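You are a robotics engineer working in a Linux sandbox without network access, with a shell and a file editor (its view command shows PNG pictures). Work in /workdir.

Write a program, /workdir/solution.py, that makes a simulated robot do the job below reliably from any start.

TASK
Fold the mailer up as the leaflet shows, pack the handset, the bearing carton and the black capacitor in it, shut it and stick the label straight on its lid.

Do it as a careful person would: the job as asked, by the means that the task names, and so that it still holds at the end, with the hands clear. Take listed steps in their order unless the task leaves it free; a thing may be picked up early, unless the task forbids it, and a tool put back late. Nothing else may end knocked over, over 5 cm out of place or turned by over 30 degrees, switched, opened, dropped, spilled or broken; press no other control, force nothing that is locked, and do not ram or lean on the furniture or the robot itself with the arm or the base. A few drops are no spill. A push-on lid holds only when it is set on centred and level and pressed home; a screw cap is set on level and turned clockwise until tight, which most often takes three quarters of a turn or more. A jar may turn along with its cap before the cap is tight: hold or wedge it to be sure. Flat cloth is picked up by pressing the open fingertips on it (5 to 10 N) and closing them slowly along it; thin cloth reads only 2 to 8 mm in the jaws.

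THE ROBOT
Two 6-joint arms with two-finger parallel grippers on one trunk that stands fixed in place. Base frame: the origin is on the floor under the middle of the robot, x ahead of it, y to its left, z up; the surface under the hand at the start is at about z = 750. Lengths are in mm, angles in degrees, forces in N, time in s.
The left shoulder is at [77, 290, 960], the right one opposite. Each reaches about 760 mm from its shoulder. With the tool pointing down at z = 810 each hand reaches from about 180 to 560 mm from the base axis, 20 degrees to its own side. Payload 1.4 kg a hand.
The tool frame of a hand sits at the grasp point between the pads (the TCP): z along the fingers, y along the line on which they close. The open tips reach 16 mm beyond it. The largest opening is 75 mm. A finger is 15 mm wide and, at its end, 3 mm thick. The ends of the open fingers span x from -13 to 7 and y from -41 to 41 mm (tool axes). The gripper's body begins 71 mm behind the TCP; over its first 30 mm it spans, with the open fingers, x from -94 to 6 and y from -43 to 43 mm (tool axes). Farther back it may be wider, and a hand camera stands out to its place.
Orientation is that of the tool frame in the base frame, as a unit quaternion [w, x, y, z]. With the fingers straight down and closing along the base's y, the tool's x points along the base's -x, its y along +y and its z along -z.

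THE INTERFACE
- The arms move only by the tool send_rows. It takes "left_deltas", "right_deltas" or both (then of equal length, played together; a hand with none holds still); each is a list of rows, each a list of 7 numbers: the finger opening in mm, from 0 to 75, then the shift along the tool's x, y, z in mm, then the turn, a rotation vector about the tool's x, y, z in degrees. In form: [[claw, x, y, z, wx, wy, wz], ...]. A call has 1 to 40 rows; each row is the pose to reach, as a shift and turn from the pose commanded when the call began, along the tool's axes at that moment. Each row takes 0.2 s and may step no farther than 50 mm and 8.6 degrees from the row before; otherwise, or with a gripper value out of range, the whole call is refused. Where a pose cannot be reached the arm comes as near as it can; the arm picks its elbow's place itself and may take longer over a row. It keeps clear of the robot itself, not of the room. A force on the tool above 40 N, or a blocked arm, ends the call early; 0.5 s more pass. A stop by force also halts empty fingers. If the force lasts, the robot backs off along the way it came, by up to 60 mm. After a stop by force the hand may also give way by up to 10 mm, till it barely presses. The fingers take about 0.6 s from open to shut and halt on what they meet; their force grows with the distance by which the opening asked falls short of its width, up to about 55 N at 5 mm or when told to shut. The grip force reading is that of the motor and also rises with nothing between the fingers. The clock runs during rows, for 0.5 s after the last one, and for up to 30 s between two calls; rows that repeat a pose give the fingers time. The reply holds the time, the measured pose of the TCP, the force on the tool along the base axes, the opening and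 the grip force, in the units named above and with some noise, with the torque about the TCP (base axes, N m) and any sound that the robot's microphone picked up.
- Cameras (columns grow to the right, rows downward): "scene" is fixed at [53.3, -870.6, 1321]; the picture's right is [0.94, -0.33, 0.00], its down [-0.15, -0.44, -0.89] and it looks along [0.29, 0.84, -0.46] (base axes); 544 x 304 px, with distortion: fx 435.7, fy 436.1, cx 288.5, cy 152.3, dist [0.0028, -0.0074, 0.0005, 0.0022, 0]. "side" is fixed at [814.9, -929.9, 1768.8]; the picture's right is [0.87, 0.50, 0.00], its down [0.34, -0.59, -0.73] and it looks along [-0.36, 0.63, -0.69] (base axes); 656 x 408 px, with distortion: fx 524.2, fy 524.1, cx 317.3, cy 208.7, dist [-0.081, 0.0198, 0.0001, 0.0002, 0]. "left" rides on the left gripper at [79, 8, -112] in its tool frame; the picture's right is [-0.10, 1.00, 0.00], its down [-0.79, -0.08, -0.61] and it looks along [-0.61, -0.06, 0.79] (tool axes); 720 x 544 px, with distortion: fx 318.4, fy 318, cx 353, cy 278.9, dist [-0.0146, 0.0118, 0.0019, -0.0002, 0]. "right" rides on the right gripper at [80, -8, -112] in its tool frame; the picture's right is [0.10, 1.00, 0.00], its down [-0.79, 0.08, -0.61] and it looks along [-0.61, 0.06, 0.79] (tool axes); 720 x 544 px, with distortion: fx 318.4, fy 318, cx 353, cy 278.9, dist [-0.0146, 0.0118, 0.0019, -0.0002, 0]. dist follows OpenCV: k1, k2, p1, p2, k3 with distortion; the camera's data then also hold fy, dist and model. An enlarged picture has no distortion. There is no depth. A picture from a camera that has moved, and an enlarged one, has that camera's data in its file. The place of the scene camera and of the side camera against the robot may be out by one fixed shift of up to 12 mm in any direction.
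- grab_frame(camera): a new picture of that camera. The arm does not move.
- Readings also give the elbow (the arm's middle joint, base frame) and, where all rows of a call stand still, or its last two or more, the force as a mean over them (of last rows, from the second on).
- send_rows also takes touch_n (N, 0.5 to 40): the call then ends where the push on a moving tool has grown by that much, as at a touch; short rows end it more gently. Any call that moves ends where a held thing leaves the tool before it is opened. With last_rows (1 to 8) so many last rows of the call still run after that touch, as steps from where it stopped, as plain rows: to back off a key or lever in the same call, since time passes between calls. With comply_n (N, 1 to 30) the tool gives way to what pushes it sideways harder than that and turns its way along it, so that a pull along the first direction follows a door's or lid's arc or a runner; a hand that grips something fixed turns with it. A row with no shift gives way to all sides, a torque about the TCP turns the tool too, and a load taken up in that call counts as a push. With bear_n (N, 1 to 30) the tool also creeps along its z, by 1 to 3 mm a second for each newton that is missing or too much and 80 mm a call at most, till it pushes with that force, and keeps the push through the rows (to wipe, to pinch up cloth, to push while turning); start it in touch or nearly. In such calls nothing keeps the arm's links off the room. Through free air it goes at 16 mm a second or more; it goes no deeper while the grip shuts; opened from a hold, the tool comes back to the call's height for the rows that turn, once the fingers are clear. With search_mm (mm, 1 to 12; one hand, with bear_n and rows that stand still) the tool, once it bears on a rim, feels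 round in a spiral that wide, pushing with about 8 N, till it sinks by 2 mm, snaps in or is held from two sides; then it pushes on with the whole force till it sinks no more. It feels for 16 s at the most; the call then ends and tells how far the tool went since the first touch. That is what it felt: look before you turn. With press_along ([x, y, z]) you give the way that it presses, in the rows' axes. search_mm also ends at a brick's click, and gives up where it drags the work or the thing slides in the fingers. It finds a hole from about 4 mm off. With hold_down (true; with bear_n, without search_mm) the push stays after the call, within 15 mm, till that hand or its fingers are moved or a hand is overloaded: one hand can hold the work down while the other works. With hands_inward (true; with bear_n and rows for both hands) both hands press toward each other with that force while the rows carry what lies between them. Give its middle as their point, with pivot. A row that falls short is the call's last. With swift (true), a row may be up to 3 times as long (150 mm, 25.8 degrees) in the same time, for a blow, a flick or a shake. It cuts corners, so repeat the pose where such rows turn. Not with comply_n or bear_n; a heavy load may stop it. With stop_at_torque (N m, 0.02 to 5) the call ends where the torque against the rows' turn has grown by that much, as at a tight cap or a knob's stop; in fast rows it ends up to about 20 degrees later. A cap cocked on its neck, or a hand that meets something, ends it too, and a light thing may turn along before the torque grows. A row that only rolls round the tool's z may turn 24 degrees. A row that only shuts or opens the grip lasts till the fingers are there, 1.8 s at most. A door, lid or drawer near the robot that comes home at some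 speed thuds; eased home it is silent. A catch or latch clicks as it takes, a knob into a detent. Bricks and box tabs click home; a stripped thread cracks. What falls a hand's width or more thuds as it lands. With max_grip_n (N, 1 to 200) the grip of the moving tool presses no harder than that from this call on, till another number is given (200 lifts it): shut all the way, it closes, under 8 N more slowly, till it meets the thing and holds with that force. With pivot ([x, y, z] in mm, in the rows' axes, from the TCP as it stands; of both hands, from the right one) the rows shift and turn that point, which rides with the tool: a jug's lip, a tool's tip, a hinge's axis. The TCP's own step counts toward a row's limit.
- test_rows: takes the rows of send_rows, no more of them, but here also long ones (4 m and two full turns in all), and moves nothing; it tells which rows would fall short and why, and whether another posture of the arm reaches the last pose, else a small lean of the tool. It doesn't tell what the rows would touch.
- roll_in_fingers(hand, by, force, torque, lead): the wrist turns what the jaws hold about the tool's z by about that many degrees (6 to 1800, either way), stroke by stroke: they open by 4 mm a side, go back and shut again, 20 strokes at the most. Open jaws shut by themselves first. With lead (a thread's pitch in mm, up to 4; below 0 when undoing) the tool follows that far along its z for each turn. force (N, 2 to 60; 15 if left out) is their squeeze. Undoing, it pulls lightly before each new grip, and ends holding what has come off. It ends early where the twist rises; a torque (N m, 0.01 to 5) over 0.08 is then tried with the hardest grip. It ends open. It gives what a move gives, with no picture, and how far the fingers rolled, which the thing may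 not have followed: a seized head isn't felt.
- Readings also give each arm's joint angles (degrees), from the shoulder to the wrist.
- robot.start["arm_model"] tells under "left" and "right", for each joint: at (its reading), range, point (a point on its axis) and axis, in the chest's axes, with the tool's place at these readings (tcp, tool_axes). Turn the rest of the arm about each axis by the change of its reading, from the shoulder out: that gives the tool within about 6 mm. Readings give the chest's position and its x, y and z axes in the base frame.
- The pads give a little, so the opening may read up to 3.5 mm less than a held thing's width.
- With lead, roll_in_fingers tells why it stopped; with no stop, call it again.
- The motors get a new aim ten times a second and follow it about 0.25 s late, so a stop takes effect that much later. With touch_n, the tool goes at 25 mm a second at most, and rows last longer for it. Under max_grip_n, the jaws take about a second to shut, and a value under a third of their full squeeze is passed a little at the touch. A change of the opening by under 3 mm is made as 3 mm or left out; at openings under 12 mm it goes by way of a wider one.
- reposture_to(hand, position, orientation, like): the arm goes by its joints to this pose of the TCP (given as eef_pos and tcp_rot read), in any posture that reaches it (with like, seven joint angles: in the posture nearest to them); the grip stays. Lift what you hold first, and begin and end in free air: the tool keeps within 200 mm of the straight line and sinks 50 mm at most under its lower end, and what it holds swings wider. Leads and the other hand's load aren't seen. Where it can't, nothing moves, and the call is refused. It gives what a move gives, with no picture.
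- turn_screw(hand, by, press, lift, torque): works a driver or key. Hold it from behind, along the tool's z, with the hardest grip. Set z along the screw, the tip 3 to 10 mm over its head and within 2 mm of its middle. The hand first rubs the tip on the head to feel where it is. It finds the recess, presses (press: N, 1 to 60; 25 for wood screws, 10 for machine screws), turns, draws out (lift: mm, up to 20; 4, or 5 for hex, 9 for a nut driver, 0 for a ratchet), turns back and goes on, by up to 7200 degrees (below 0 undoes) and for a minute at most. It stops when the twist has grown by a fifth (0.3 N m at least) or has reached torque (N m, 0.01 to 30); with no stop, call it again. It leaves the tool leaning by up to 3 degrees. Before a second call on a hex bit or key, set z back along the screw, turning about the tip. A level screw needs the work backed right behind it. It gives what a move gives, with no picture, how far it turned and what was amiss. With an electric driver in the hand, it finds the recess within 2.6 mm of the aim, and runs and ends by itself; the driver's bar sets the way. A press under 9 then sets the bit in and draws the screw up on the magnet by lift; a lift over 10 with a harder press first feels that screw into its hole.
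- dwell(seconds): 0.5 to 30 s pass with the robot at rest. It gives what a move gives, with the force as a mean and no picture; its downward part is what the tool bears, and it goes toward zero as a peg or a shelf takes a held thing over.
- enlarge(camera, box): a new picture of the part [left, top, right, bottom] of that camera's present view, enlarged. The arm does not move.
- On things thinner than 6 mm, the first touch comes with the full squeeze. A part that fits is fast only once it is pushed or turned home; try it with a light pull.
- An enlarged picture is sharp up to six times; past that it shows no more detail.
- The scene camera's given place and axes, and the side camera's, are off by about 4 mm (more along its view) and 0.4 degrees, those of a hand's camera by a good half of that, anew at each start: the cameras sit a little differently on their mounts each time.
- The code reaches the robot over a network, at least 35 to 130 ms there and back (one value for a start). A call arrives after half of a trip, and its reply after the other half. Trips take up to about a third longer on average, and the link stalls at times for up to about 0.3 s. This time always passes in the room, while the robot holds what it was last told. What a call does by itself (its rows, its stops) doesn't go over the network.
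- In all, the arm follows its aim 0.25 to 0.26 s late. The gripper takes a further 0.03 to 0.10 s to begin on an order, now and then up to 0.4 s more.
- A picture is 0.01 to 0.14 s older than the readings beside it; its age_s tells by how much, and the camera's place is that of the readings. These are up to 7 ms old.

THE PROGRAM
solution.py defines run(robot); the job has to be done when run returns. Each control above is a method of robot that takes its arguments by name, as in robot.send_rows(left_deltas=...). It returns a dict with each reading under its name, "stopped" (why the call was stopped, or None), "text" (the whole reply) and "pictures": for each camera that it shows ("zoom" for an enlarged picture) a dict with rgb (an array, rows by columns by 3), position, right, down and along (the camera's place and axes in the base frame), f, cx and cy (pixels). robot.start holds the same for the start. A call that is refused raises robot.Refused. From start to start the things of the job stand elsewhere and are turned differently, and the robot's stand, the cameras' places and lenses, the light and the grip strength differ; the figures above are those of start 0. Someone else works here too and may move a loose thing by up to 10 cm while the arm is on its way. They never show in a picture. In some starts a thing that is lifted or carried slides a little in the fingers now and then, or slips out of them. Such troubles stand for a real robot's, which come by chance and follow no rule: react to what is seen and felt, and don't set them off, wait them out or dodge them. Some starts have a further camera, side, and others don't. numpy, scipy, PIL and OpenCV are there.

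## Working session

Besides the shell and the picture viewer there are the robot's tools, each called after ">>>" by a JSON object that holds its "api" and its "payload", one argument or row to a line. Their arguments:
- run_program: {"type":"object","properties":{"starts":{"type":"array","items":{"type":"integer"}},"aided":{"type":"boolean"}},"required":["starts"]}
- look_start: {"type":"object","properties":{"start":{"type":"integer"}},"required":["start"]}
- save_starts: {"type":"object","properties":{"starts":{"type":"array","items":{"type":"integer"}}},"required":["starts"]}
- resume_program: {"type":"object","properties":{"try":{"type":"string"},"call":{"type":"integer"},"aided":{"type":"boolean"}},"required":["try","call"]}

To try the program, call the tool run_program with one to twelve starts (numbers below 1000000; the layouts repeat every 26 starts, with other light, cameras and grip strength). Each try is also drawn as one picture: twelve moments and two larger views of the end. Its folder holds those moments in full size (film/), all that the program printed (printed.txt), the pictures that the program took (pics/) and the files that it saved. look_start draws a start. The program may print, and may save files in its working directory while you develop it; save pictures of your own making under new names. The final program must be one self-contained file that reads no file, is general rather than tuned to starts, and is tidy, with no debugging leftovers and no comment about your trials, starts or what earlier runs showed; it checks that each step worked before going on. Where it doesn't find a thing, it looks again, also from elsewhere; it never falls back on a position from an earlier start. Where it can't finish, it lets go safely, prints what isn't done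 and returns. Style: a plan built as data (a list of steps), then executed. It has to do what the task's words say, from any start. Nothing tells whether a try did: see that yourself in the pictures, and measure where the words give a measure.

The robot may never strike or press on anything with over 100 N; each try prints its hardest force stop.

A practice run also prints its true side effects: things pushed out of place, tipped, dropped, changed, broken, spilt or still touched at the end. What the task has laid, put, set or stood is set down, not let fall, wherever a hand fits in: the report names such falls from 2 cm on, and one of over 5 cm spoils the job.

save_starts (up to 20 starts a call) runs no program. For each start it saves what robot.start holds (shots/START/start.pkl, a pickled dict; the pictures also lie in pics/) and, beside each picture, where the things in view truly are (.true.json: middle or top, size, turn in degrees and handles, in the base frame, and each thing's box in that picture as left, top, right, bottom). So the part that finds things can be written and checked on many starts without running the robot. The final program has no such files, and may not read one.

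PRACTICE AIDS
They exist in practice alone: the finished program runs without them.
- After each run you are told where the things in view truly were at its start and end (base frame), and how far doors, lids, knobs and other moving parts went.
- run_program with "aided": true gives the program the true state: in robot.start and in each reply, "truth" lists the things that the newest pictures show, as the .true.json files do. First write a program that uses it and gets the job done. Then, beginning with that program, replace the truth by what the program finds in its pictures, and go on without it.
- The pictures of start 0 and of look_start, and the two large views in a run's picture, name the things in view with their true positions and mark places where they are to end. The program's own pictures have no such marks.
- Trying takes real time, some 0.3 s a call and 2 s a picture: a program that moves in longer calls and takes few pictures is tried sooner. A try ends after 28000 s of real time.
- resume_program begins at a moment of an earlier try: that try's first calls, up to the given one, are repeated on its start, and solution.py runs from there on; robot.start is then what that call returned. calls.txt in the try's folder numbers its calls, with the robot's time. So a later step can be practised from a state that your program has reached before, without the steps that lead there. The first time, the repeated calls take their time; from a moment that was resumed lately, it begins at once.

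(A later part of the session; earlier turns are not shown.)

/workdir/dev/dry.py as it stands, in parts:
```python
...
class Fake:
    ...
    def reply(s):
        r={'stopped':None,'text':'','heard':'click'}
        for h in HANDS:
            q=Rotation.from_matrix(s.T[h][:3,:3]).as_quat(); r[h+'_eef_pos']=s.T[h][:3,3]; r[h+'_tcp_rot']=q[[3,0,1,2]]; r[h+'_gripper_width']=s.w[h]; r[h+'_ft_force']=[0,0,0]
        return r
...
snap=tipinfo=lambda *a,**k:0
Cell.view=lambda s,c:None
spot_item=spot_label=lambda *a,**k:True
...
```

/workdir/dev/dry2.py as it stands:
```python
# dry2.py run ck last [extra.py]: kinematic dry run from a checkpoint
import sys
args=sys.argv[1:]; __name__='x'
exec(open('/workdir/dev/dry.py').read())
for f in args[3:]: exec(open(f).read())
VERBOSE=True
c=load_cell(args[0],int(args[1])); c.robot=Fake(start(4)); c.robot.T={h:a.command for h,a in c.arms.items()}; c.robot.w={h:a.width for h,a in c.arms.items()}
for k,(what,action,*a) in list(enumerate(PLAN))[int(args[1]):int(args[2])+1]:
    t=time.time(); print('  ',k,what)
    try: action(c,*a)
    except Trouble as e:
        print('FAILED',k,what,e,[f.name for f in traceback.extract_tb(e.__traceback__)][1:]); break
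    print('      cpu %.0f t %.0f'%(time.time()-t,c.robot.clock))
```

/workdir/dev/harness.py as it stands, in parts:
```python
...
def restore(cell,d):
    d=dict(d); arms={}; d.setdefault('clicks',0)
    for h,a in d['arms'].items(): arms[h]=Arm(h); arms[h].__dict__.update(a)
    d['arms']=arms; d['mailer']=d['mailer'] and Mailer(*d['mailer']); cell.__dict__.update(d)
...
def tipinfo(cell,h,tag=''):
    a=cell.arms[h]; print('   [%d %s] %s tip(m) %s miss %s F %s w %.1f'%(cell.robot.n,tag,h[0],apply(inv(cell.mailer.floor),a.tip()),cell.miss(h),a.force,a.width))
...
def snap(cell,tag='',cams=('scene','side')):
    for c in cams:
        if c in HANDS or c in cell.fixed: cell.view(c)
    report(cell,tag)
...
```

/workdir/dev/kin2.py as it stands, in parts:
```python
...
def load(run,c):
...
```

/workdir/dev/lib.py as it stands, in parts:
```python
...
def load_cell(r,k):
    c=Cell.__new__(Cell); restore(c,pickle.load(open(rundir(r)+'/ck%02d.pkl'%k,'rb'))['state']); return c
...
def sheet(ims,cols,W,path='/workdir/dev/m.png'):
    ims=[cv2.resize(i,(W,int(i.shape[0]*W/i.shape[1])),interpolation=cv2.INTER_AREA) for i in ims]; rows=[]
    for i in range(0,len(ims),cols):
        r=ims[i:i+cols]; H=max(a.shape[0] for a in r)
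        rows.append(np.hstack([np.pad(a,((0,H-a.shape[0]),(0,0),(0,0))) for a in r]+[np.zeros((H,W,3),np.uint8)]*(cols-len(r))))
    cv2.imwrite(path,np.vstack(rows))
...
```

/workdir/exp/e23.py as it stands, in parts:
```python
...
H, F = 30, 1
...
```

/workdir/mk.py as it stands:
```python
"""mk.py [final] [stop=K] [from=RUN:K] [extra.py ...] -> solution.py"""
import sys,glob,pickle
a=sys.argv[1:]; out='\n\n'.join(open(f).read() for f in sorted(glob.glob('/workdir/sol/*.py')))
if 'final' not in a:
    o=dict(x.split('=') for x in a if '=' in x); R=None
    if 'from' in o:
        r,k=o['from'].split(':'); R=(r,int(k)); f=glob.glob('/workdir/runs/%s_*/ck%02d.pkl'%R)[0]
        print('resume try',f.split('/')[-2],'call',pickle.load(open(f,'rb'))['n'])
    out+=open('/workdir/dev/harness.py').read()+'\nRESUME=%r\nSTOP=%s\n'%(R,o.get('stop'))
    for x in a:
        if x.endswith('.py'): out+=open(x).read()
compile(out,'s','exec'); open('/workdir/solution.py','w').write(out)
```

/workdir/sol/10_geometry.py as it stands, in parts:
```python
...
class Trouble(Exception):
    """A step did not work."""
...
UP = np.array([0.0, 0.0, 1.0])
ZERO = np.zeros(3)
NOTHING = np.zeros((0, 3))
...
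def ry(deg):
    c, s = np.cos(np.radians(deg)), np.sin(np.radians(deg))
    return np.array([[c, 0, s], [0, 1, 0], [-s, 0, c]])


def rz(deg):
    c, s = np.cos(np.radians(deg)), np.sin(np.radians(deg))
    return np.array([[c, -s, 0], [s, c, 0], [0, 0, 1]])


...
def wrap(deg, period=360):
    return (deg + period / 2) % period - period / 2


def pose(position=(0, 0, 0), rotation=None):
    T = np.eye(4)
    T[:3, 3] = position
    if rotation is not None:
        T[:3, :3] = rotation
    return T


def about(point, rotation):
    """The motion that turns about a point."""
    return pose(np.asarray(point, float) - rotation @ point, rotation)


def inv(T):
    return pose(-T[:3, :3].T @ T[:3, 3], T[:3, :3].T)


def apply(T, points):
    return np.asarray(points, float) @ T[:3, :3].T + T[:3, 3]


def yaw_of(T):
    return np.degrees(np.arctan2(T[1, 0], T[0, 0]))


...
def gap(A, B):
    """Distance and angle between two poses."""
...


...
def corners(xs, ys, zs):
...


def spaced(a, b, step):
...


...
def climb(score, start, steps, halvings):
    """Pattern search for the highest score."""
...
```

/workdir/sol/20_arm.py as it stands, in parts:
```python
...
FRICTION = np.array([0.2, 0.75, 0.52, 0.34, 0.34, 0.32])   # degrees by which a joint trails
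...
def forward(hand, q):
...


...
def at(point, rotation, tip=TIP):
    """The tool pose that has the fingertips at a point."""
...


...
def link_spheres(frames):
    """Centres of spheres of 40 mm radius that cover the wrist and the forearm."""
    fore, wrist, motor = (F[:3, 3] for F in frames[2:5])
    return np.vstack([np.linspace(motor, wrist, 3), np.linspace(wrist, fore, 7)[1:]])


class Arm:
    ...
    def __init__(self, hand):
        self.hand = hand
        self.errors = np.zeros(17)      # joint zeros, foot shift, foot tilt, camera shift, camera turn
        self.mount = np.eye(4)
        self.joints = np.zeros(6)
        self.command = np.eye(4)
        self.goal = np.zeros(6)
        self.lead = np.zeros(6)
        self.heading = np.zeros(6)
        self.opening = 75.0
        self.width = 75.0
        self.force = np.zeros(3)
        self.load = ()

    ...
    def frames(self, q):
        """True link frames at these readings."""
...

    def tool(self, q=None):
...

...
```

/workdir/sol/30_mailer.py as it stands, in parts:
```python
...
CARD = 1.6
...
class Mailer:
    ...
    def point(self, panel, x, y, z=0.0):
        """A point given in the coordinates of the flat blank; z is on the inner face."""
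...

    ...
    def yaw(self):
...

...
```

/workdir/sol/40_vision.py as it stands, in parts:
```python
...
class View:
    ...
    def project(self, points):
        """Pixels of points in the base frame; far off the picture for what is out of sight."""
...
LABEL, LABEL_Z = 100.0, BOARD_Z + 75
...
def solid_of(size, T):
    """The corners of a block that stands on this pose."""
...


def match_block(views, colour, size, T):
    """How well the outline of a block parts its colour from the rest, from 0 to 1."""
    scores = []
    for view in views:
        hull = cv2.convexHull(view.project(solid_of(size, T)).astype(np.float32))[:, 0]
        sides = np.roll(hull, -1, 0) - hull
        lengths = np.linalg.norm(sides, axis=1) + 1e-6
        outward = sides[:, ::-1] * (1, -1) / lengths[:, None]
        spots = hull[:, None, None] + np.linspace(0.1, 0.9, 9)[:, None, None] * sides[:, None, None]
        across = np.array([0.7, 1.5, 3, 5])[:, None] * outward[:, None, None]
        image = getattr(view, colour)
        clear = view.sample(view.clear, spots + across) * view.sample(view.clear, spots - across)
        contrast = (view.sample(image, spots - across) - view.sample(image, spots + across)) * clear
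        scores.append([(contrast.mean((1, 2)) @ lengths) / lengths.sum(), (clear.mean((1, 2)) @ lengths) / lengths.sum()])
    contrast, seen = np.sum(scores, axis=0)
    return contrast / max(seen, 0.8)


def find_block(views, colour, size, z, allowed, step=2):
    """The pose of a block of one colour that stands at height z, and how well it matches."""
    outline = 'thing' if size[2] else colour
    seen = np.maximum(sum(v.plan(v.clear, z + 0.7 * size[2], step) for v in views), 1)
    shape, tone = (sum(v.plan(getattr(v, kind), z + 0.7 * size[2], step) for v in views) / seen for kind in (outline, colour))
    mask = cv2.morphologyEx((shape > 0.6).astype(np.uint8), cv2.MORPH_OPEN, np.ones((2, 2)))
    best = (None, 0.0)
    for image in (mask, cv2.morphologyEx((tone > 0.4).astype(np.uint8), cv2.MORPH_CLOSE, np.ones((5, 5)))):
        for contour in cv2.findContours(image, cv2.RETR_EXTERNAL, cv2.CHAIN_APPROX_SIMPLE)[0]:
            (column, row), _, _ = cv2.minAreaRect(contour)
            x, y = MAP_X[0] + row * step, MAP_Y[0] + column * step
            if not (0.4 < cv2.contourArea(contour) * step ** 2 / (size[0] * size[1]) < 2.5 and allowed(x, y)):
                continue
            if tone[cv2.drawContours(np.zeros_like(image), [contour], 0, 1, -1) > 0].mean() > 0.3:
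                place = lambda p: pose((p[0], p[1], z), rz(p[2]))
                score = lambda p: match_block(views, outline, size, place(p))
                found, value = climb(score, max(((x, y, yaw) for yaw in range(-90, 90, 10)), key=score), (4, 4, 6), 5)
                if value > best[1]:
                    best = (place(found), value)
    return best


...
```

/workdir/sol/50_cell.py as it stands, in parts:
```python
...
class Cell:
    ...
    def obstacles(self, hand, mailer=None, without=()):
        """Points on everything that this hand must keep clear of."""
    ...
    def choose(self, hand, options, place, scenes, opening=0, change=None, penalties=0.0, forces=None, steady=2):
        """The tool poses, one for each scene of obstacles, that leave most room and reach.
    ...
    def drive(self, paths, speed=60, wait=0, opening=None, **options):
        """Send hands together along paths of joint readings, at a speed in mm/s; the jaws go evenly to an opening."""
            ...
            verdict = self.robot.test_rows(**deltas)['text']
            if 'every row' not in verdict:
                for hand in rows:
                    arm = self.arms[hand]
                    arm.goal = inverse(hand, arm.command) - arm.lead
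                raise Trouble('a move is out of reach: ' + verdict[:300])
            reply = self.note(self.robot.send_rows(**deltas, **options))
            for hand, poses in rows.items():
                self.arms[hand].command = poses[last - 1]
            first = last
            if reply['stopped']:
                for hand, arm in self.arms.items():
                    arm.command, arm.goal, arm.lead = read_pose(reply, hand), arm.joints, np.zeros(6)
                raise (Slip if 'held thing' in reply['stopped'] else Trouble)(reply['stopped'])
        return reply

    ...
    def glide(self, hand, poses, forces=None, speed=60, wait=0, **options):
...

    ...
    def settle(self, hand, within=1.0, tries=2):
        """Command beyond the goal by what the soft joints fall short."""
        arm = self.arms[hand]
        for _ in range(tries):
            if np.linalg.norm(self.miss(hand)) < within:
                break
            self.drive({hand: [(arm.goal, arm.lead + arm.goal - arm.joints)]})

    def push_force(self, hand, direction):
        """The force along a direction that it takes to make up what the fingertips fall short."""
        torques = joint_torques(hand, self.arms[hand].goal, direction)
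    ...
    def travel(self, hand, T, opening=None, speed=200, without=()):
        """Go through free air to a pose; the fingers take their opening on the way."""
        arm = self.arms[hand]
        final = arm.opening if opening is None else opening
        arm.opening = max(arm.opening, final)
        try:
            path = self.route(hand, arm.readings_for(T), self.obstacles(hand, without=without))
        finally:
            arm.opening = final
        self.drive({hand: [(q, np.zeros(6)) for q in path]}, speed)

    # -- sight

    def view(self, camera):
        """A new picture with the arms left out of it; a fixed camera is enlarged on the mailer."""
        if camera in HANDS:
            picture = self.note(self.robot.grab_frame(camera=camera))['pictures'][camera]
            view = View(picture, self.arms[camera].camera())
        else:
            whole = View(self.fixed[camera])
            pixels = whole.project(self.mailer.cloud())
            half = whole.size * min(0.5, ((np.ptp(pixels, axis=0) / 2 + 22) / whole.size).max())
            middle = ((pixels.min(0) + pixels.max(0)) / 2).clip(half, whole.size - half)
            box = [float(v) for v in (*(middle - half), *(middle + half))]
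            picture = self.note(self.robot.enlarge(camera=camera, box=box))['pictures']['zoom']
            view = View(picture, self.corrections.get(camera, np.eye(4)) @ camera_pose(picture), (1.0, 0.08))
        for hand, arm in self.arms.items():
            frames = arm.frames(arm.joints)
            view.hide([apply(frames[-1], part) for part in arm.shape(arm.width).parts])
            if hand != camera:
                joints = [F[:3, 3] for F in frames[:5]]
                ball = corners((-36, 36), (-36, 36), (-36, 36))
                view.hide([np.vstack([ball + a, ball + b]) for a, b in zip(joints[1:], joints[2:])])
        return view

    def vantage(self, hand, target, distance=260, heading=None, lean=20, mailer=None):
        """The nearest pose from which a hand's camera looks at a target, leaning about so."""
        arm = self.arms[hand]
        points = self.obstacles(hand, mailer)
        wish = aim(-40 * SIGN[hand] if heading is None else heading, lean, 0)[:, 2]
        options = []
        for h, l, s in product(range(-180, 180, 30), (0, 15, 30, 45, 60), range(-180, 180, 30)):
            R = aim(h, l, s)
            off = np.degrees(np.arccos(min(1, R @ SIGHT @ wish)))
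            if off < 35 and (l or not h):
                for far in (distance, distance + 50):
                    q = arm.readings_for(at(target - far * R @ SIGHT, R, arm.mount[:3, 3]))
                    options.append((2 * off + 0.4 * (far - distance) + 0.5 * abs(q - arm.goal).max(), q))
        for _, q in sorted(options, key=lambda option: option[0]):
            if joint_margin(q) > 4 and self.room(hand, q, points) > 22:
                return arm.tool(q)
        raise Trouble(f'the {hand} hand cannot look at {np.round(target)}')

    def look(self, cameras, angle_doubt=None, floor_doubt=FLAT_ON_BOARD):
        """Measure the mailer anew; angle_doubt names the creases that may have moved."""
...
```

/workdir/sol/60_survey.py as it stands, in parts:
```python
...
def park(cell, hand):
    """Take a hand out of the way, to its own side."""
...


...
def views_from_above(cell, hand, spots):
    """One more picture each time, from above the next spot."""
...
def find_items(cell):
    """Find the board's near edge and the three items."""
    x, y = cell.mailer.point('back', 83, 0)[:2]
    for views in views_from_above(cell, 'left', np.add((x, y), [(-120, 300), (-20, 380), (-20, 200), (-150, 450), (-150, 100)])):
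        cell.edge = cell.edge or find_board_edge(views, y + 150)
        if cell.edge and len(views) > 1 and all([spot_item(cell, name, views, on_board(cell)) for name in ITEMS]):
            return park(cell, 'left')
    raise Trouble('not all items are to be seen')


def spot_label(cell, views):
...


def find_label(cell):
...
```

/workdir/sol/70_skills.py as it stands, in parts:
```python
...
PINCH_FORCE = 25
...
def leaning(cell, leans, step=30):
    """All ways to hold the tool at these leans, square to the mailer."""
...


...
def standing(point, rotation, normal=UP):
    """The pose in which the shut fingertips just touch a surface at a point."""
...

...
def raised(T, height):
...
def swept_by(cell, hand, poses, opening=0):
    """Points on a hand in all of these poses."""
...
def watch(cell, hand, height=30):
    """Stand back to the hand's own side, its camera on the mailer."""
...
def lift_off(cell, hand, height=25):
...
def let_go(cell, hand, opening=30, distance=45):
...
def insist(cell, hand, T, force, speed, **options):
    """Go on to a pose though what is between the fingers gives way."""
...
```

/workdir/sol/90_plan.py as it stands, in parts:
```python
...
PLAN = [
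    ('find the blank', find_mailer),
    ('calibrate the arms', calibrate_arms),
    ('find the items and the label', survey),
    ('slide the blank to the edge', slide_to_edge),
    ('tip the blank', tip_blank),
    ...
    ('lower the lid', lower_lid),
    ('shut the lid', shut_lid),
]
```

View /workdir/dev/m.png

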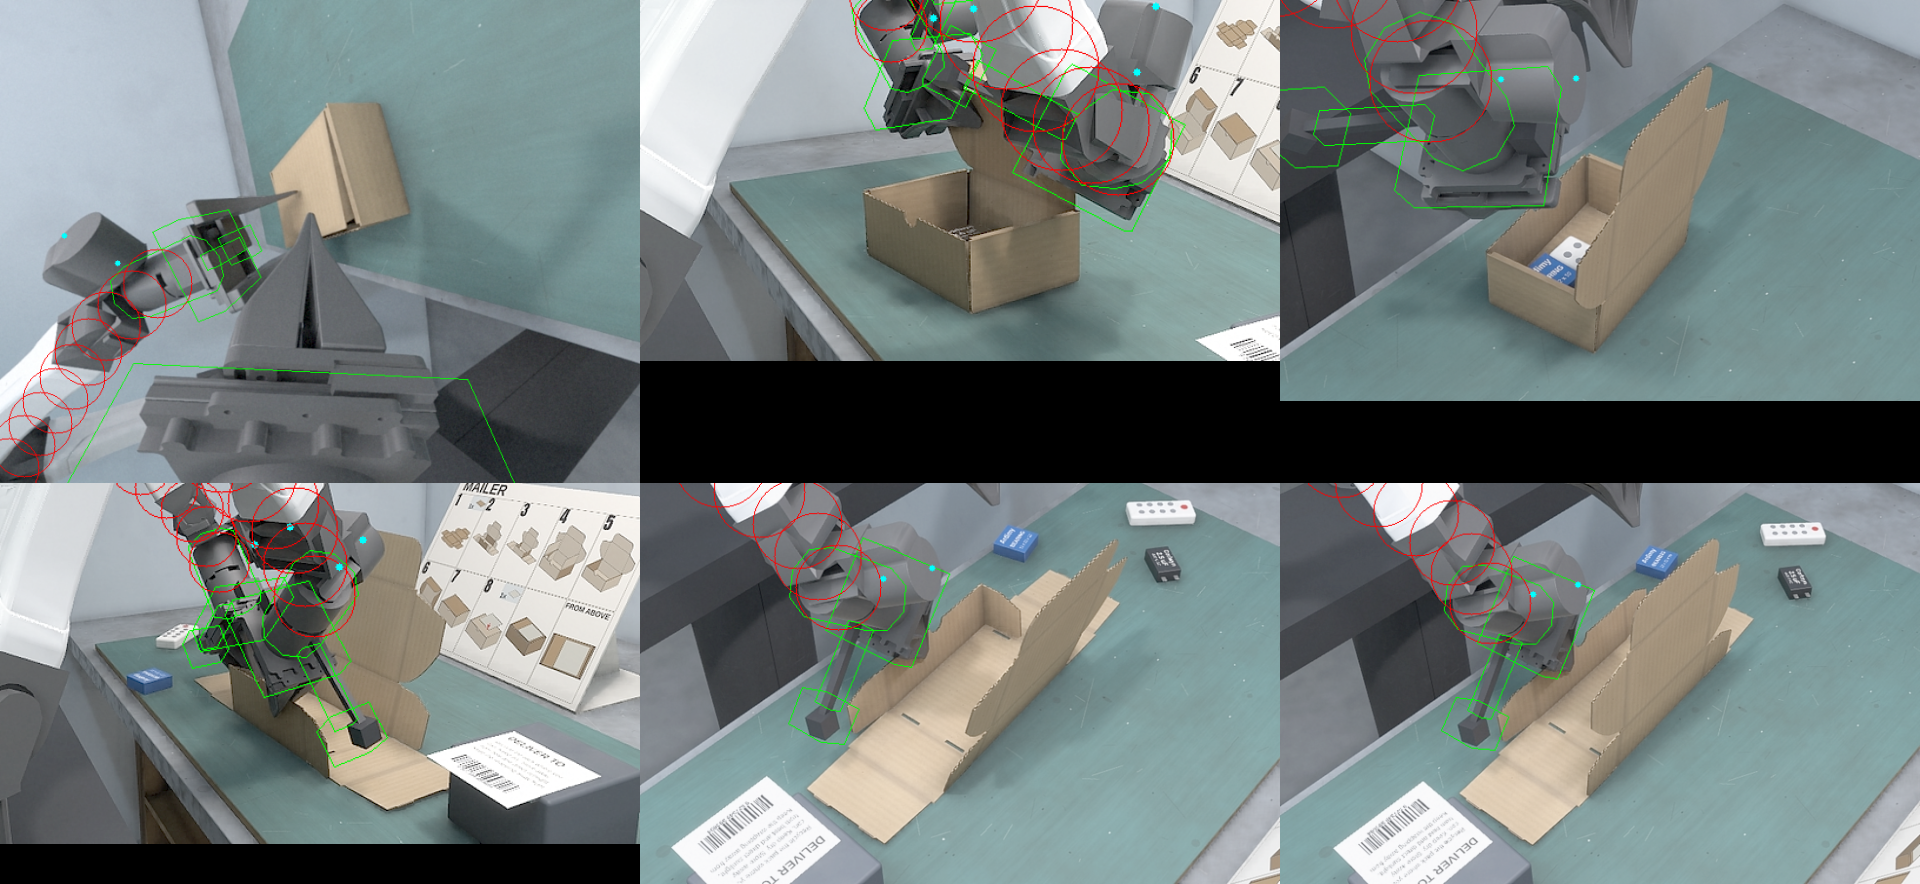

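```bash
cd /workdir && cp -r sol sol_bak_ctx7 && python3 - <<'E'
import re
def sub(f,a,b):
    s=open('sol/'+f).read(); assert s.count(a)==1,(f,a,s.count(a)); open('sol/'+f,'w').write(s.replace(a,b))
sub('20_arm.py','''    """Centres of spheres of 40 mm radius that cover the wrist and the forearm."""
    fore, wrist, motor = (F[:3, 3] for F in frames[2:5])
    return np.vstack([np.linspace(motor, wrist, 3), np.linspace(wrist, fore, 7)[1:]])''',
'''    """Centres of spheres of 40 mm radius that cover the wrist with its motor, and the forearm."""
    fore, wrist, motor = (F[:3, 3] for F in frames[2:5])
    return np.vstack([apply(frames[3], [(74, 0, -74), (42, 0, -74)]), np.linspace(motor, wrist, 3), np.linspace(wrist, fore, 7)[1:]])''')
sub('50_cell.py','''                joints = [F[:3, 3] for F in frames[:5]]
''','''                joints = [F[:3, 3] for F in frames[:5]] + [link_spheres(frames)[0]]
''')
sub('50_cell.py','''        for _ in range(tries):
            if np.linalg.norm(self.miss(hand)) < within:
                break
''','''        for _ in range(tries):
            miss = np.linalg.norm(self.miss(hand))
            if miss < within:
                break
            if miss > 16:
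                raise Trouble(f'the {hand} hand is held up by something')
''')
sub('50_cell.py','''        self.drive({hand: [(q, np.zeros(6)) for q in path]}, speed)
''','''        self.drive({hand: [(q, np.zeros(6)) for q in path]}, speed)
        if arm.adrift:
            arm.command, arm.adrift = forward(hand, arm.joints + FRICTION * arm.heading), False
            self.drive({hand: [(arm.goal, arm.lead)]})
''')
sub('50_cell.py','''                self.arms[hand].command = poses[last - 1]
''','''                self.arms[hand].command = poses[last - 1]
                self.arms[hand].adrift |= f'{hand} hand out of reach' in reply['text']
''')
sub('20_arm.py','''        self.goal = np.zeros(6)
''','''        self.adrift = False             # the robot fell short of a row and took another pose for the command
        self.goal = np.zeros(6)
''')
E
sed -i "s/d=dict(d); arms={}; d.setdefault('clicks',0)/d=dict(d); arms={}; d.setdefault('clicks',0); d.setdefault('done',set())/" dev/harness.py
sed -i "s/if 'out of reach' in r\['text'\]: print('   REACH'.*/for l in r['text'].split('\\\\n'):\n                    if 'out of reach' in l or 'leant' in l: print('   REACH',s.n,l[:220])/" dev/harness.py; sed -n 16,24p dev/harness.py
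```

```text
            for key in r:
                if 'sound' in key or 'heard' in key: print('   SOUND',s.n,key,r[key])
            if name=='send_rows':
                t=r['text'].split('clock')[0].strip()
                if t or r['stopped']: print('   TEXT',s.n,r['stopped'],t[:400])
                for l in r['text'].split('\n'):
                    if 'out of reach' in l or 'leant' in l: print('   REACH',s.n,l[:220])
                s.log.append((s.n,{a:b for a,b in r.items() if a not in('pictures',)}))
            return r
```

```bash
cd /workdir && python3 - <<'E'
def sub(f,a,b):
    s=open('sol/'+f).read(); assert s.count(a)==1,(f,a,s.count(a)); open('sol/'+f,'w').write(s.replace(a,b))
sub('40_vision.py','''def match_block(views, colour, size, T):
    """How well the outline of a block parts its colour from the rest, from 0 to 1."""
    scores = []
    for view in views:
        hull = cv2.convexHull(view.project(solid_of(size, T)).astype(np.float32))[:, 0]''','''def match_solid(views, colour, solid):
    """How well the outline of a convex solid parts its colour from the rest, from 0 to 1."""
    scores = []
    for view in views:
        hull = cv2.convexHull(view.project(solid).astype(np.float32))[:, 0]''')
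sub('40_vision.py','match_block(views, outline, size, place(p))','match_solid(views, outline, solid_of(size, place(p)))')
E
cat > sol/86_label.py <<'E'
# ---------------------------------------------------------------------------- the label

LABEL_ON_LID = (173.5, -19)
LABEL_BEND = np.array([-LABEL / 6, 0, 0])      # the label bends up here, about where it leaves its feeder
LABEL_TAIL = LABEL / 2 - LABEL_BEND[0]
LABEL_DROOP = 15


def label_place(cell):
    """Where the label is to lie, turned as on its feeder."""
    return pose(cell.mailer.point('lid', *LABEL_ON_LID, -CARD / 2), rz(cell.mailer.yaw()))


def corner_grip(pitch, flip, heading, x=-35, y=-35):
    """The tool on the label's near right corner, which is bent up by a pitch, in the label's frame."""
    return about(LABEL_BEND, ry(pitch)) @ at((x, y, 0), rz(heading) @ [[0, 0, 1], [flip, 0, 0], [0, flip, 0]])


def hanging_label(frame, pitch, droop):
    """The corners of a label whose near part is held at a pitch."""
    edges = [(-LABEL / 2, pitch), (LABEL_BEND[0], 0), (LABEL / 2, pitch + droop)]
    return np.vstack([apply(frame @ about(LABEL_BEND, ry(angle)), corners((x,), (-LABEL / 2, LABEL / 2), (0,))) for x, angle in edges])


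def laying(place, slope):
    """The label's frame while its far edge is on its place and the rest still slopes."""
    return place @ pose((LABEL_TAIL * (1 - np.cos(np.radians(slope))) - slope / 14, 0, LABEL_TAIL * np.sin(np.radians(slope))))


def plan_labelling(cell):
    """The grip that serves both to peel the label and to lay it, and the poses before, under and at its corner."""
    grips = list(product((34, 40, 48, 56), (1, -1), range(0, 76, 15)))
    place = label_place(cell)
    frames = [pose(shift) @ cell.label for shift in ((-30, 0, -12), (0, 0, -10), ZERO, (12, 0, 45), (0, 0, 85))]
    frames += [raised(laying(place, 55), 14), place]
    scenes = [cell.obstacles('right', without=('other hand', 'label'))] * len(frames)
    poses = cell.choose('right', grips, lambda grip, k: frames[k] @ corner_grip(*grip), scenes, [30, 30, 30, 0, 0, 0, 10],
                        penalties=np.array([abs(pitch - 40) / 4 + abs(heading - 30) / 10 for pitch, _, heading in grips]))
    return min(grips, key=lambda grip: gap(place @ corner_grip(*grip), poses[-1])[1]), poses[:5]


def peel_label(cell):
    """Pinch the label's overhanging corner and lift it off the feeder."""
    find_label(cell)
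    cell.label_grip, (before, under, corner, peeled, clear) = plan_labelling(cell)
    cell.travel('left', cell.vantage('left', label_place(cell)[:3, 3], 270, heading=cell.mailer.yaw() - 90, lean=30))
    cell.travel('right', before, 30)
    cell.settle('right', 2, 1)
    cell.glide('right', [under, corner], speed=40)
    cell.grip('right', 0, PINCH_FORCE, 1.0)
    insist(cell, 'right', peeled, ZERO, 25)
    insist(cell, 'right', clear, ZERO, 60)
    cell.look(['left'], {'lid': 2}, (4, 4, 0.3, 0.2, 0.2, 2))


def measure_label(cell):
    """How the label truly hangs in the fingers: the grip, and the slope of its free part."""
    (pitch, flip, *held), tool, views = (*cell.label_grip, -35, -35)[:5], cell.arms['right'].tool(), [cell.view('left')]
    guess, doubt = np.array([*held, LABEL_DROOP], float), np.array([6, 5, 5, 6])
    match = lambda p: match_solid(views, 'thing', hanging_label(tool @ inv(corner_grip(pitch, flip, *p[:3])), pitch, p[3]))
    found, _ = climb(lambda p: match(p) - 0.004 * np.sum(((p - guess) / doubt) ** 2), guess, doubt, 5)
    print('   label', found, match(found))
    if match(found) < 0.45:
        raise Trouble('the label is not in the fingers')
    return (pitch, flip, *found[:3]), pitch + found[3]


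def lay_label(cell):
    """Set the label's far edge on the lid and let the rest down after it."""
    place, slope = label_place(cell), cell.label_grip[0] + LABEL_DROOP
    for _ in range(2):
        insist(cell, 'right', raised(laying(place, slope), 16) @ corner_grip(*cell.label_grip), ZERO, 90)
        cell.settle('right')
        cell.label_grip, slope = measure_label(cell)
    grip = corner_grip(*cell.label_grip)
    for angle in spaced(slope, 1, 12):
        insist(cell, 'right', laying(place, angle) @ grip, None, 30)
    snap(cell, 'laid', ('left',))
    let_go(cell, 'right', 12, 50)
    snap(cell, 'released', ('left',))


def press_label(cell):
    """Press the label on all over, from its far edge to its near one."""
    place = label_place(cell)
    spots = apply(place, corners((33, 0, -33), (-33, 0, 33), (0,)))
    rotations = leaning(cell, (0, 15, 30))
    poses = cell.choose('right', rotations, lambda R, k: standing(spots[k], R), [cell.obstacles('right')] * len(spots),
                        penalties=np.array([10 * (1 + R[2, 2]) for R in rotations]))
    cell.travel('right', raised(poses[0], 30), 0)
    for T in poses:
        cell.glide('right', [raised(T, 14), T, T], [ZERO, ZERO, -7 * UP], 70, wait=0.2)
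        tipinfo(cell, 'right')
        lift_off(cell, 'right', 14)
    watch(cell, 'right')
    snap(cell, 'pressed', ('left', 'right', 'scene'))
E
ls runs/062_start4/pics | tr '\n' ' '; cat > dev/t6.py <<'E'
exec(open('/workdir/dev/lib.py').read())
from PIL import Image
c=load_cell('062',39); f=sorted(glob.glob('/workdir/runs/062_start4/pics/*_left.json'))[0]; print(f)
p=json.load(open(f)); p['rgb']=np.array(Image.open(f[:-4]+'png').convert('RGB')); print([k for k in p])
class R:
    def grab_frame(s,camera): return {'pictures':{camera:p}}
c.robot=R(); c.label_grip=(40,1,30)
g,slope=measure_label(c); print(g,slope)
v=c.view('left'); im=v.rgb[:,:,::-1].astype(np.uint8).copy()
for gg,d,col in (((40,1,30),15,(0,0,255)),(g,slope-40,(0,255,0))):
    P=hanging_label(c.arms['right'].tool()@inv(corner_grip(*gg)),40,d); print(P)
    for u in v.project(P): cv2.circle(im,(int(u[0]),int(u[1])),2,col,-1)
sheet([im,cv2.cvtColor((v.thing*v.clear*255).astype(np.uint8),cv2.COLOR_GRAY2BGR)],2,720)
E
python3 dev/t6.py
```

```text
1002_left.json 1002_left.png 1005_left.json 1005_left.png 1008_left.json 1008_left.png 1011_left.json 1011_left.png 1014_left.json 1014_left.png 1017_left.json 1017_left.png 1021_left.json 1021_left.png 1022_zoom.json 1022_zoom.png 970_right.json 970_right.png 981_zoom.json 981_zoom.png 984_zoom.json 984_zoom.png 987_zoom.json 987_zoom.png 988_right.json 988_right.png 997_left.json 997_left.png 998_zoom.json 998_zoom.png 999_right.json 999_right.png /workdir/runs/062_start4/pics/1002_left.json
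['position', 'right', 'down', 'along', 'f', 'cx', 'cy', 'fy', 'dist', 'model', 'age_s', 'rgb']
   label [ 35.6 -40.9 -32.5  15. ] 0.23660119Traceback (most recent call last):
  File "/workdir/dev/t6.py", line 8, in <module>
    g,slope=measure_label(c); print(g,slope)
            ~~~~~~~~~~~~~^^^
  File "/workdir/sol/86_label.py", line 64, in measure_label
    raise Trouble('the label is not in the fingers')
Trouble: the label is not in the fingers
```

View /workdir/dev/m.png

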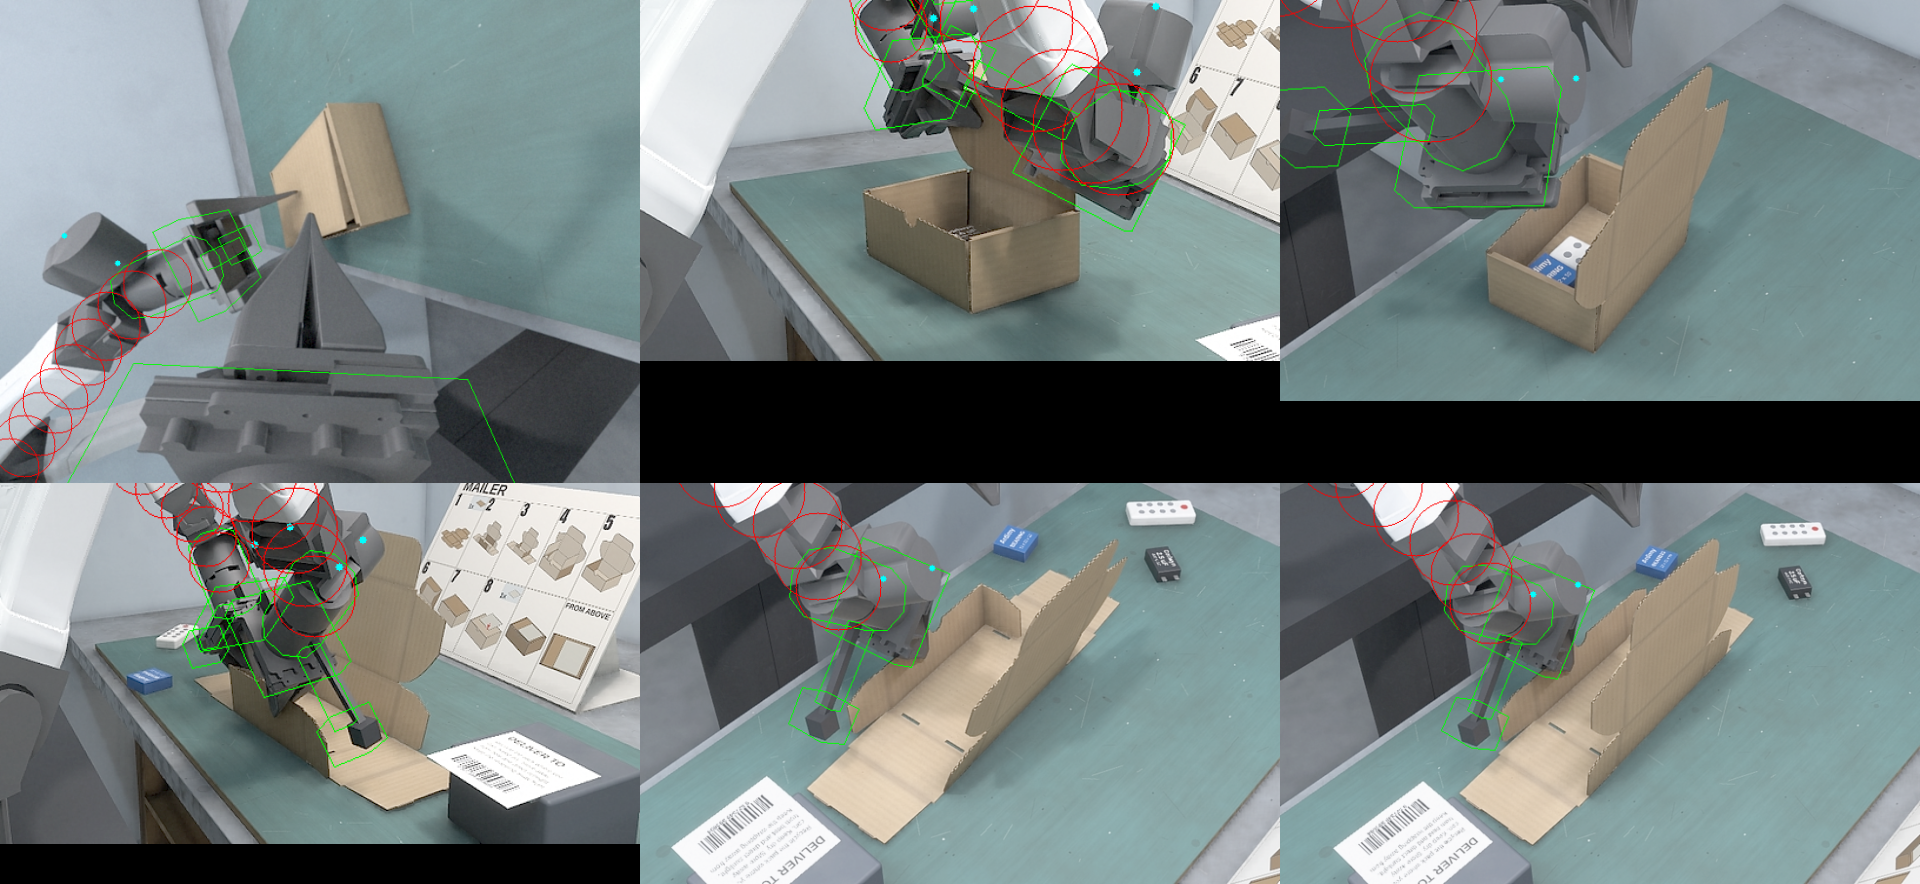

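```bash
cd /workdir && sed -i "s#sorted(glob.glob('/workdir/runs/062_start4/pics/\*_left.json'))\[0\]#'/workdir/runs/062_start4/pics/997_left.json'#" dev/t6.py && python3 dev/t6.py
```

```text
/workdir/runs/062_start4/pics/997_left.json
['position', 'right', 'down', 'along', 'f', 'cx', 'cy', 'fy', 'dist', 'model', 'age_s', 'rgb']
   label [ 30.  -31.2 -37.8  20.6] 0.5308463
(40, 1, np.float64(30.0), np.float64(-31.25), np.float64(-37.8125)) 60.625
[[379.3  -2.3 923.4]
 [357.   95.2 923.1]
 [404.2   3.4 901.9]
 [381.9 100.8 901.6]
 [441.4  11.8 847.2]
 [419.1 109.2 847. ]]
[[375.9  -0.2 925.8]
 [353.6  97.3 925.5]
 [400.8   5.5 904.3]
 [378.4 103.  904. ]
 [432.6  12.6 846.1]
 [410.3 110.1 845.9]]
```

View /workdir/dev/m.png

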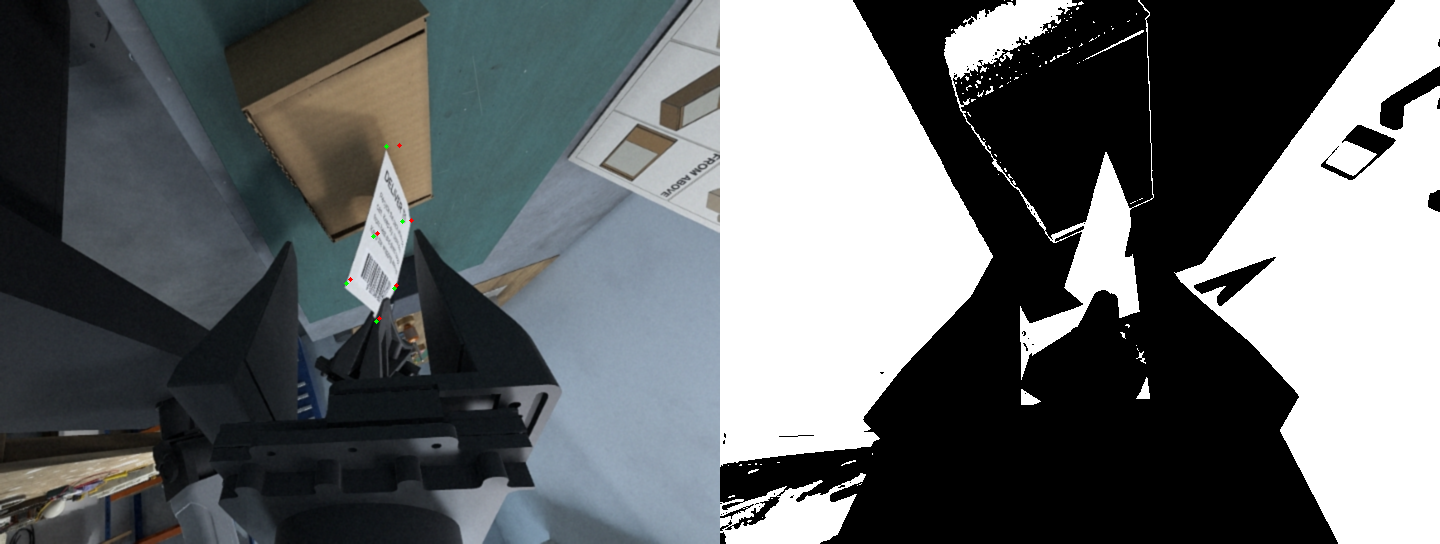

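```bash
cd /workdir && python3 - <<'E'
def sub(f,a,b):
    s=open('sol/'+f).read(); assert s.count(a)==1,(f,a,s.count(a)); open('sol/'+f,'w').write(s.replace(a,b))
sub('86_label.py','''def hanging_label(frame, pitch, droop):
    """The corners of a label whose near part is held at a pitch."""
    edges = [(-LABEL / 2, pitch), (LABEL_BEND[0], 0), (LABEL / 2, pitch + droop)]
    return np.vstack([apply(frame @ about(LABEL_BEND, ry(angle)), corners((x,), (-LABEL / 2, LABEL / 2), (0,))) for x, angle in edges])
''','''def hanging_label(frame, pitch, droop, twist):
    """The corners of a label whose near part is held at a pitch."""
    edges = [(-LABEL / 2, pitch, 0), (LABEL_BEND[0], 0, 0), (LABEL / 2, pitch + droop, twist)]
    return np.array([apply(frame @ about(LABEL_BEND, ry(angle + s * more)), (x, s * LABEL / 2, 0))
                     for x, angle, more in edges for s in (1, -1)])
''')
sub('86_label.py','''np.array([*held, LABEL_DROOP], float), np.array([6, 5, 5, 6])''','''np.array([*held, LABEL_DROOP, 3], float), np.array([5, 5, 5, 6, 4])''')
sub('86_label.py','pitch, p[3]))','pitch, *p[3:]))')
sub('60_survey.py','''    x, y = cell.mailer.point('back', 83, 0)[:2]
    for views in views_from_above(cell, 'right', np.add((x, y), [(-60, -320), (-130, -250), (-100, -420), (0, -200)])):
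        if len(views) > 1 and spot_label(cell, views):
            cell.unseen = NOTHING
            return park(cell, 'right')
''','''    near = cell.mailer.point('back', 83, 0) + (-60, -320, 0) if cell.label is None else cell.label[:3, 3]
    for views in views_from_above(cell, 'right', near[:2] + [(0, 0), (-70, 70), (-40, -100), (60, 120)]):
        if len(views) > 1 and spot_label(cell, views):
            cell.unseen = NOTHING
            return
''')
sub('60_survey.py','''    find_label(cell)
''','''    find_label(cell)
    park(cell, 'right')
''')
sub('90_plan.py','''    ('shut the lid', shut_lid),
''','''    ('shut the lid', shut_lid),
    ('x', None),
    ('peel the label', peel_label),
    ('lay the label', lay_label),
    ('press the label', press_label),
''')
E
sed -i 's/,40,d); print/,40,d,3); print/' dev/t6.py; python3 dev/t6.py | grep label
cat > exp/e24.py <<'E'
_pl=peel_label
def pl(cell):
    cell.arms['left'].adrift=True; _pl(cell)
PLAN[38]=('peel',pl)
_rep=report
def report(cell,tag=''):
    _rep(cell,tag); W=cell.to_world; M=inv(cell.mailer.floor)
    for t in cell.robot.truth or []:
        if t['name']=='label': print('      label(m)',apply(M@W,t['centre']),'yaw %.0f'%wrap(t['yaw']+yaw_of(W)-cell.mailer.yaw()),t['tilt'],t.get('foot_top_z'),{k:v for k,v in t.items() if k not in('name','centre','yaw','tilt','foot_top_z','box','size')})
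E
sed -i "s/^Cell.view=lambda s,c:None/Cell.view=lambda s,c:None\nmatch_solid=lambda *a:1/" dev/dry.py; python3 dev/dry2.py 049 38 40; python3 mk.py from=049:38 exp/e24.py
```

```text
   label [ 30.3 -29.7 -38.1  15.    5.8] 0.73048216
   38 peel the label
     r h37 l56 s67 r23 m9 | h37 l56 s67 r18 m12 | h37 l56 s67 r18 m12 | h37 l56 s67 r30 m13 | h37 l56 s67 r30 m12 | h50 l56 s67 r30 m37 | h50 l56 s67 r15 m27
      cpu 1 t 15
   39 lay the label
   label [ 30. -35. -35.  15.   3.] 1
   label [ 30. -35. -35.  15.   3.] 1
      cpu 0 t 33
   40 press the label
     r h73 l30 s-60 r13 m54 | h73 l30 s-60 r13 m50 | h73 l30 s-60 r13 m44 | h73 l30 s-60 r14 m59 | h73 l30 s-60 r14 m59 | h73 l30 s-60 r8 m57 | h73 l30 s-60 r15 m64 | h73 l30 s-60 r15 m64 | h73 l30 s-60 r6 m63
      cpu 0 t 77
resume try 049_start4 call 895
```

```bash
cd /workdir && python3 - <<'E'
def sub(f,a,b):
    s=open('sol/'+f).read(); assert s.count(a)==1,(f,a,s.count(a)); open('sol/'+f,'w').write(s.replace(a,b))
sub('50_cell.py','''lean=20, mailer=None):
        """The nearest pose from which a hand's camera looks at a target, leaning about so."""
        arm = self.arms[hand]
        points = self.obstacles(hand, mailer)''','''lean=20, mailer=None, beside=NOTHING):
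        """The nearest pose from which a hand's camera looks at a target, leaning about so."""
        arm = self.arms[hand]
        points = np.vstack([self.obstacles(hand, mailer), beside])''')
sub('86_label.py','''    cell.travel('left', cell.vantage('left', label_place(cell)[:3, 3], 270, heading=cell.mailer.yaw() - 90, lean=30))
''','''    place = label_place(cell)
    over = [pose((0, 30, height)) @ place @ corner_grip(*cell.label_grip) for height in (0, 60, 120)]
    cell.travel('left', cell.vantage('left', place[:3, 3] + 25 * UP, 290, cell.mailer.yaw() - 100, 32, beside=swept_by(cell, 'right', over)))
''')
sub('86_label.py','''    place = label_place(cell)
    spots =''','''    watch(cell, 'left', 60)
    place = label_place(cell)
    spots =''')
E
python3 dev/dry2.py 049 38 40; python3 mk.py from=049:38 exp/e24.py
```

```text
   38 peel the label
     r h37 l56 s67 r23 m9 | h37 l56 s67 r18 m12 | h37 l56 s67 r18 m12 | h37 l56 s67 r30 m13 | h37 l56 s67 r30 m12 | h50 l56 s67 r30 m37 | h50 l56 s67 r15 m27
      cpu 1 t 16
   39 lay the label
   label [ 30. -35. -35.  15.   3.] 1
   label [ 30. -35. -35.  15.   3.] 1
      cpu 0 t 33
   40 press the label
     r h73 l15 s-120 r13 m34 | h73 l15 s-120 r13 m30 | h73 l15 s-120 r13 m27 | h73 l15 s-120 r14 m33 | h73 l15 s-120 r14 m29 | h73 l15 s-120 r14 m25 | h73 l15 s-120 r15 m31 | h73 l15 s-120 r15 m27 | h73 l15 s-120 r15 m23
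      cpu 1 t 80
resume try 049_start4 call 895
```

>>> {"api": "resume_program", "payload": {
  "try": "049_start4",
  "call": 895,
  "aided": true
}}

```text
start 4: the program ran to its end; ended at 898 s after 36 calls; force stops 0; side effects: post label is still touched; picture: runs/063_start4/film.png
truly, at the start (base frame, mm): mailer middle [437.0, 10.0, 763.0], turned -90.0 degrees; handset middle [420.0, 396.0, 770.0], turned -44.0 degrees; mailer inside top [441.0, 10.0, 764.0], turned -90.0 degrees; bearing carton middle [320.0, 214.0, 770.0], turned 106.0 degrees; black capacitor middle [486.0, 304.0, 771.0], turned -36.0 degrees; label middle [477.0, -310.0, 837.0], turned -90.0 degrees; mailer right front ear middle [352.0, -98.0, 763.0], turned to -0.0 degrees (shut 90.0, open 0.0); mailer front wall middle [350.0, 10.0, 763.0], turned to 0.0 degrees (shut 90.0, open 0.0); mailer left front ear middle [352.0, 118.0, 763.0], turned to -0.0 degrees (shut 90.0, open 0.0); mailer left inner wall middle [437.0, 193.0, 763.0], turned to -0.0 degrees (shut 90.0, open 0.0); mailer left wall top middle [437.0, 160.0, 763.0], turned to -0.0 degrees (shut 90.0, open 0.0); mailer left outer wall middle [437.0, 127.0, 763.0], turned to 0.0 degrees (shut 90.0, open 0.0); mailer right outer wall middle [437.0, -107.0, 763.0], turned to 0.0 degrees (shut 90.0, open 0.0); mailer right wall top middle [437.0, -140.0, 763.0], turned to -0.0 degrees (shut 90.0, open 0.0); mailer right inner wall middle [437.0, -173.0, 763.0], turned to -0.0 degrees (shut 90.0, open 0.0); mailer left back ear middle [522.0, 118.0, 763.0], turned to 0.0 degrees (shut 90.0, open 0.0)
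truly, at the end (base frame, mm): label middle [449.0, 9.0, 865.0], turned -128.0 degrees; mailer right wall top middle [429.0, -6.0, 825.0], turned to 87.7 degrees (shut 90.0, open 0.0); mailer lid middle [410.0, 76.0, 823.0], turned to 91.2 degrees (shut 90.0, open 0.0); mailer right lid wing middle [427.0, 1.0, 799.0], turned to 91.8 degrees (shut 90.0, open 0.0); mailer right inner wall middle [429.0, -3.0, 795.0], turned to 91.6 degrees (shut 90.0, open 0.0); mailer right outer wall middle [430.0, -8.0, 794.0], turned to 89.6 degrees (shut 90.0, open 0.0); mailer tuck flap middle [362.0, 65.0, 793.0], turned to 98.9 degrees (shut 90.0, open 0.0); mailer front wall middle [356.0, 63.0, 794.0], turned to 89.4 degrees (shut 90.0, open 0.0); mailer back wall middle [465.0, 88.0, 794.0], turned to 91.2 degrees (shut 90.0, open 0.0); mailer left wall top middle [392.0, 158.0, 825.0], turned to 81.9 degrees (shut 90.0, open 0.0); mailer left lid wing middle [393.0, 150.0, 799.0], turned to 93.7 degrees (shut 90.0, open 0.0); mailer left inner wall middle [393.0, 155.0, 795.0], turned to 97.3 degrees (shut 90.0, open 0.0); mailer left outer wall middle [391.0, 160.0, 794.0], turned to 89.6 degrees (shut 90.0, open 0.0); packing board middle [519.0, 10.0, 756.0], turned -90.0 degrees; label feeder middle [460.0, -213.0, 799.0], turned -149.0 degrees
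truly, parts that move: mailer right front ear turns from 90 (shut) to 0 (open) degrees: -0 at the start, -0 to 89.5 on the way, 89.5 at the end; mailer front wall turns from 90 (shut) to 0 (open) degrees: 0 at the start, 0 to 89.4 on the way, 89.4 at the end; mailer left front ear turns from 90 (shut) to 0 (open) degrees: -0 at the start, -0 to -0 on the way, -0 at the end; mailer left inner wall turns from 90 (shut) to 0 (open) degrees: -0 at the start, -0 to 97.3 on the way, 97.3 at the end; mailer left wall top turns from 90 (shut) to 0 (open) degrees: -0 at the start, -0 to 81.9 on the way, 81.9 at the end; mailer left outer wall turns from 90 (shut) to 0 (open) degrees: 0 at the start, 0 to 89.6 on the way, 89.6 at the end; mailer right outer wall turns from 90 (shut) to 0 (open) degrees: 0 at the start, 0 to 89.6 on the way, 89.6 at the end; mailer right wall top turns from 90 (shut) to 0 (open) degrees: -0 at the start, -0 to 87.7 on the way, 87.7 at the end
== 38 peel (call 895)
   [920 t889 real 42 cpu 1] M [402.9  73.1 762.7] yaw 13.0 front 89/89 back 91/91 lid 91/91 tuck 90/99 LW 94/94 RW 92/92
      label(m) [ -59.1 -383.3  102. ] yaw -108 10 [843.0, 882.0] {}
== 39 lay the label (call 920)
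   label [ 34.7 -35.3 -35.   20.6   5.2] 0.026336158
FAILED Trouble('the label is not in the fingers')
  File "solution.py", line 2359, in run
         ~~~~~~^^^^^^^^^^^^
    cell.label_grip, slope = measure_label(cell)
  File "solution.py", line 2208, in measure_label

   [931 t897 fail] M [402.9  73.1 762.7] yaw 13.0 front 89/89 back 91/91 lid 91/91 tuck 90/99 LW 94/94 RW 92/92
      label(m) [ 23.1 -72.9 103. ] yaw -141 54 [813.0, 918.0] {}
```

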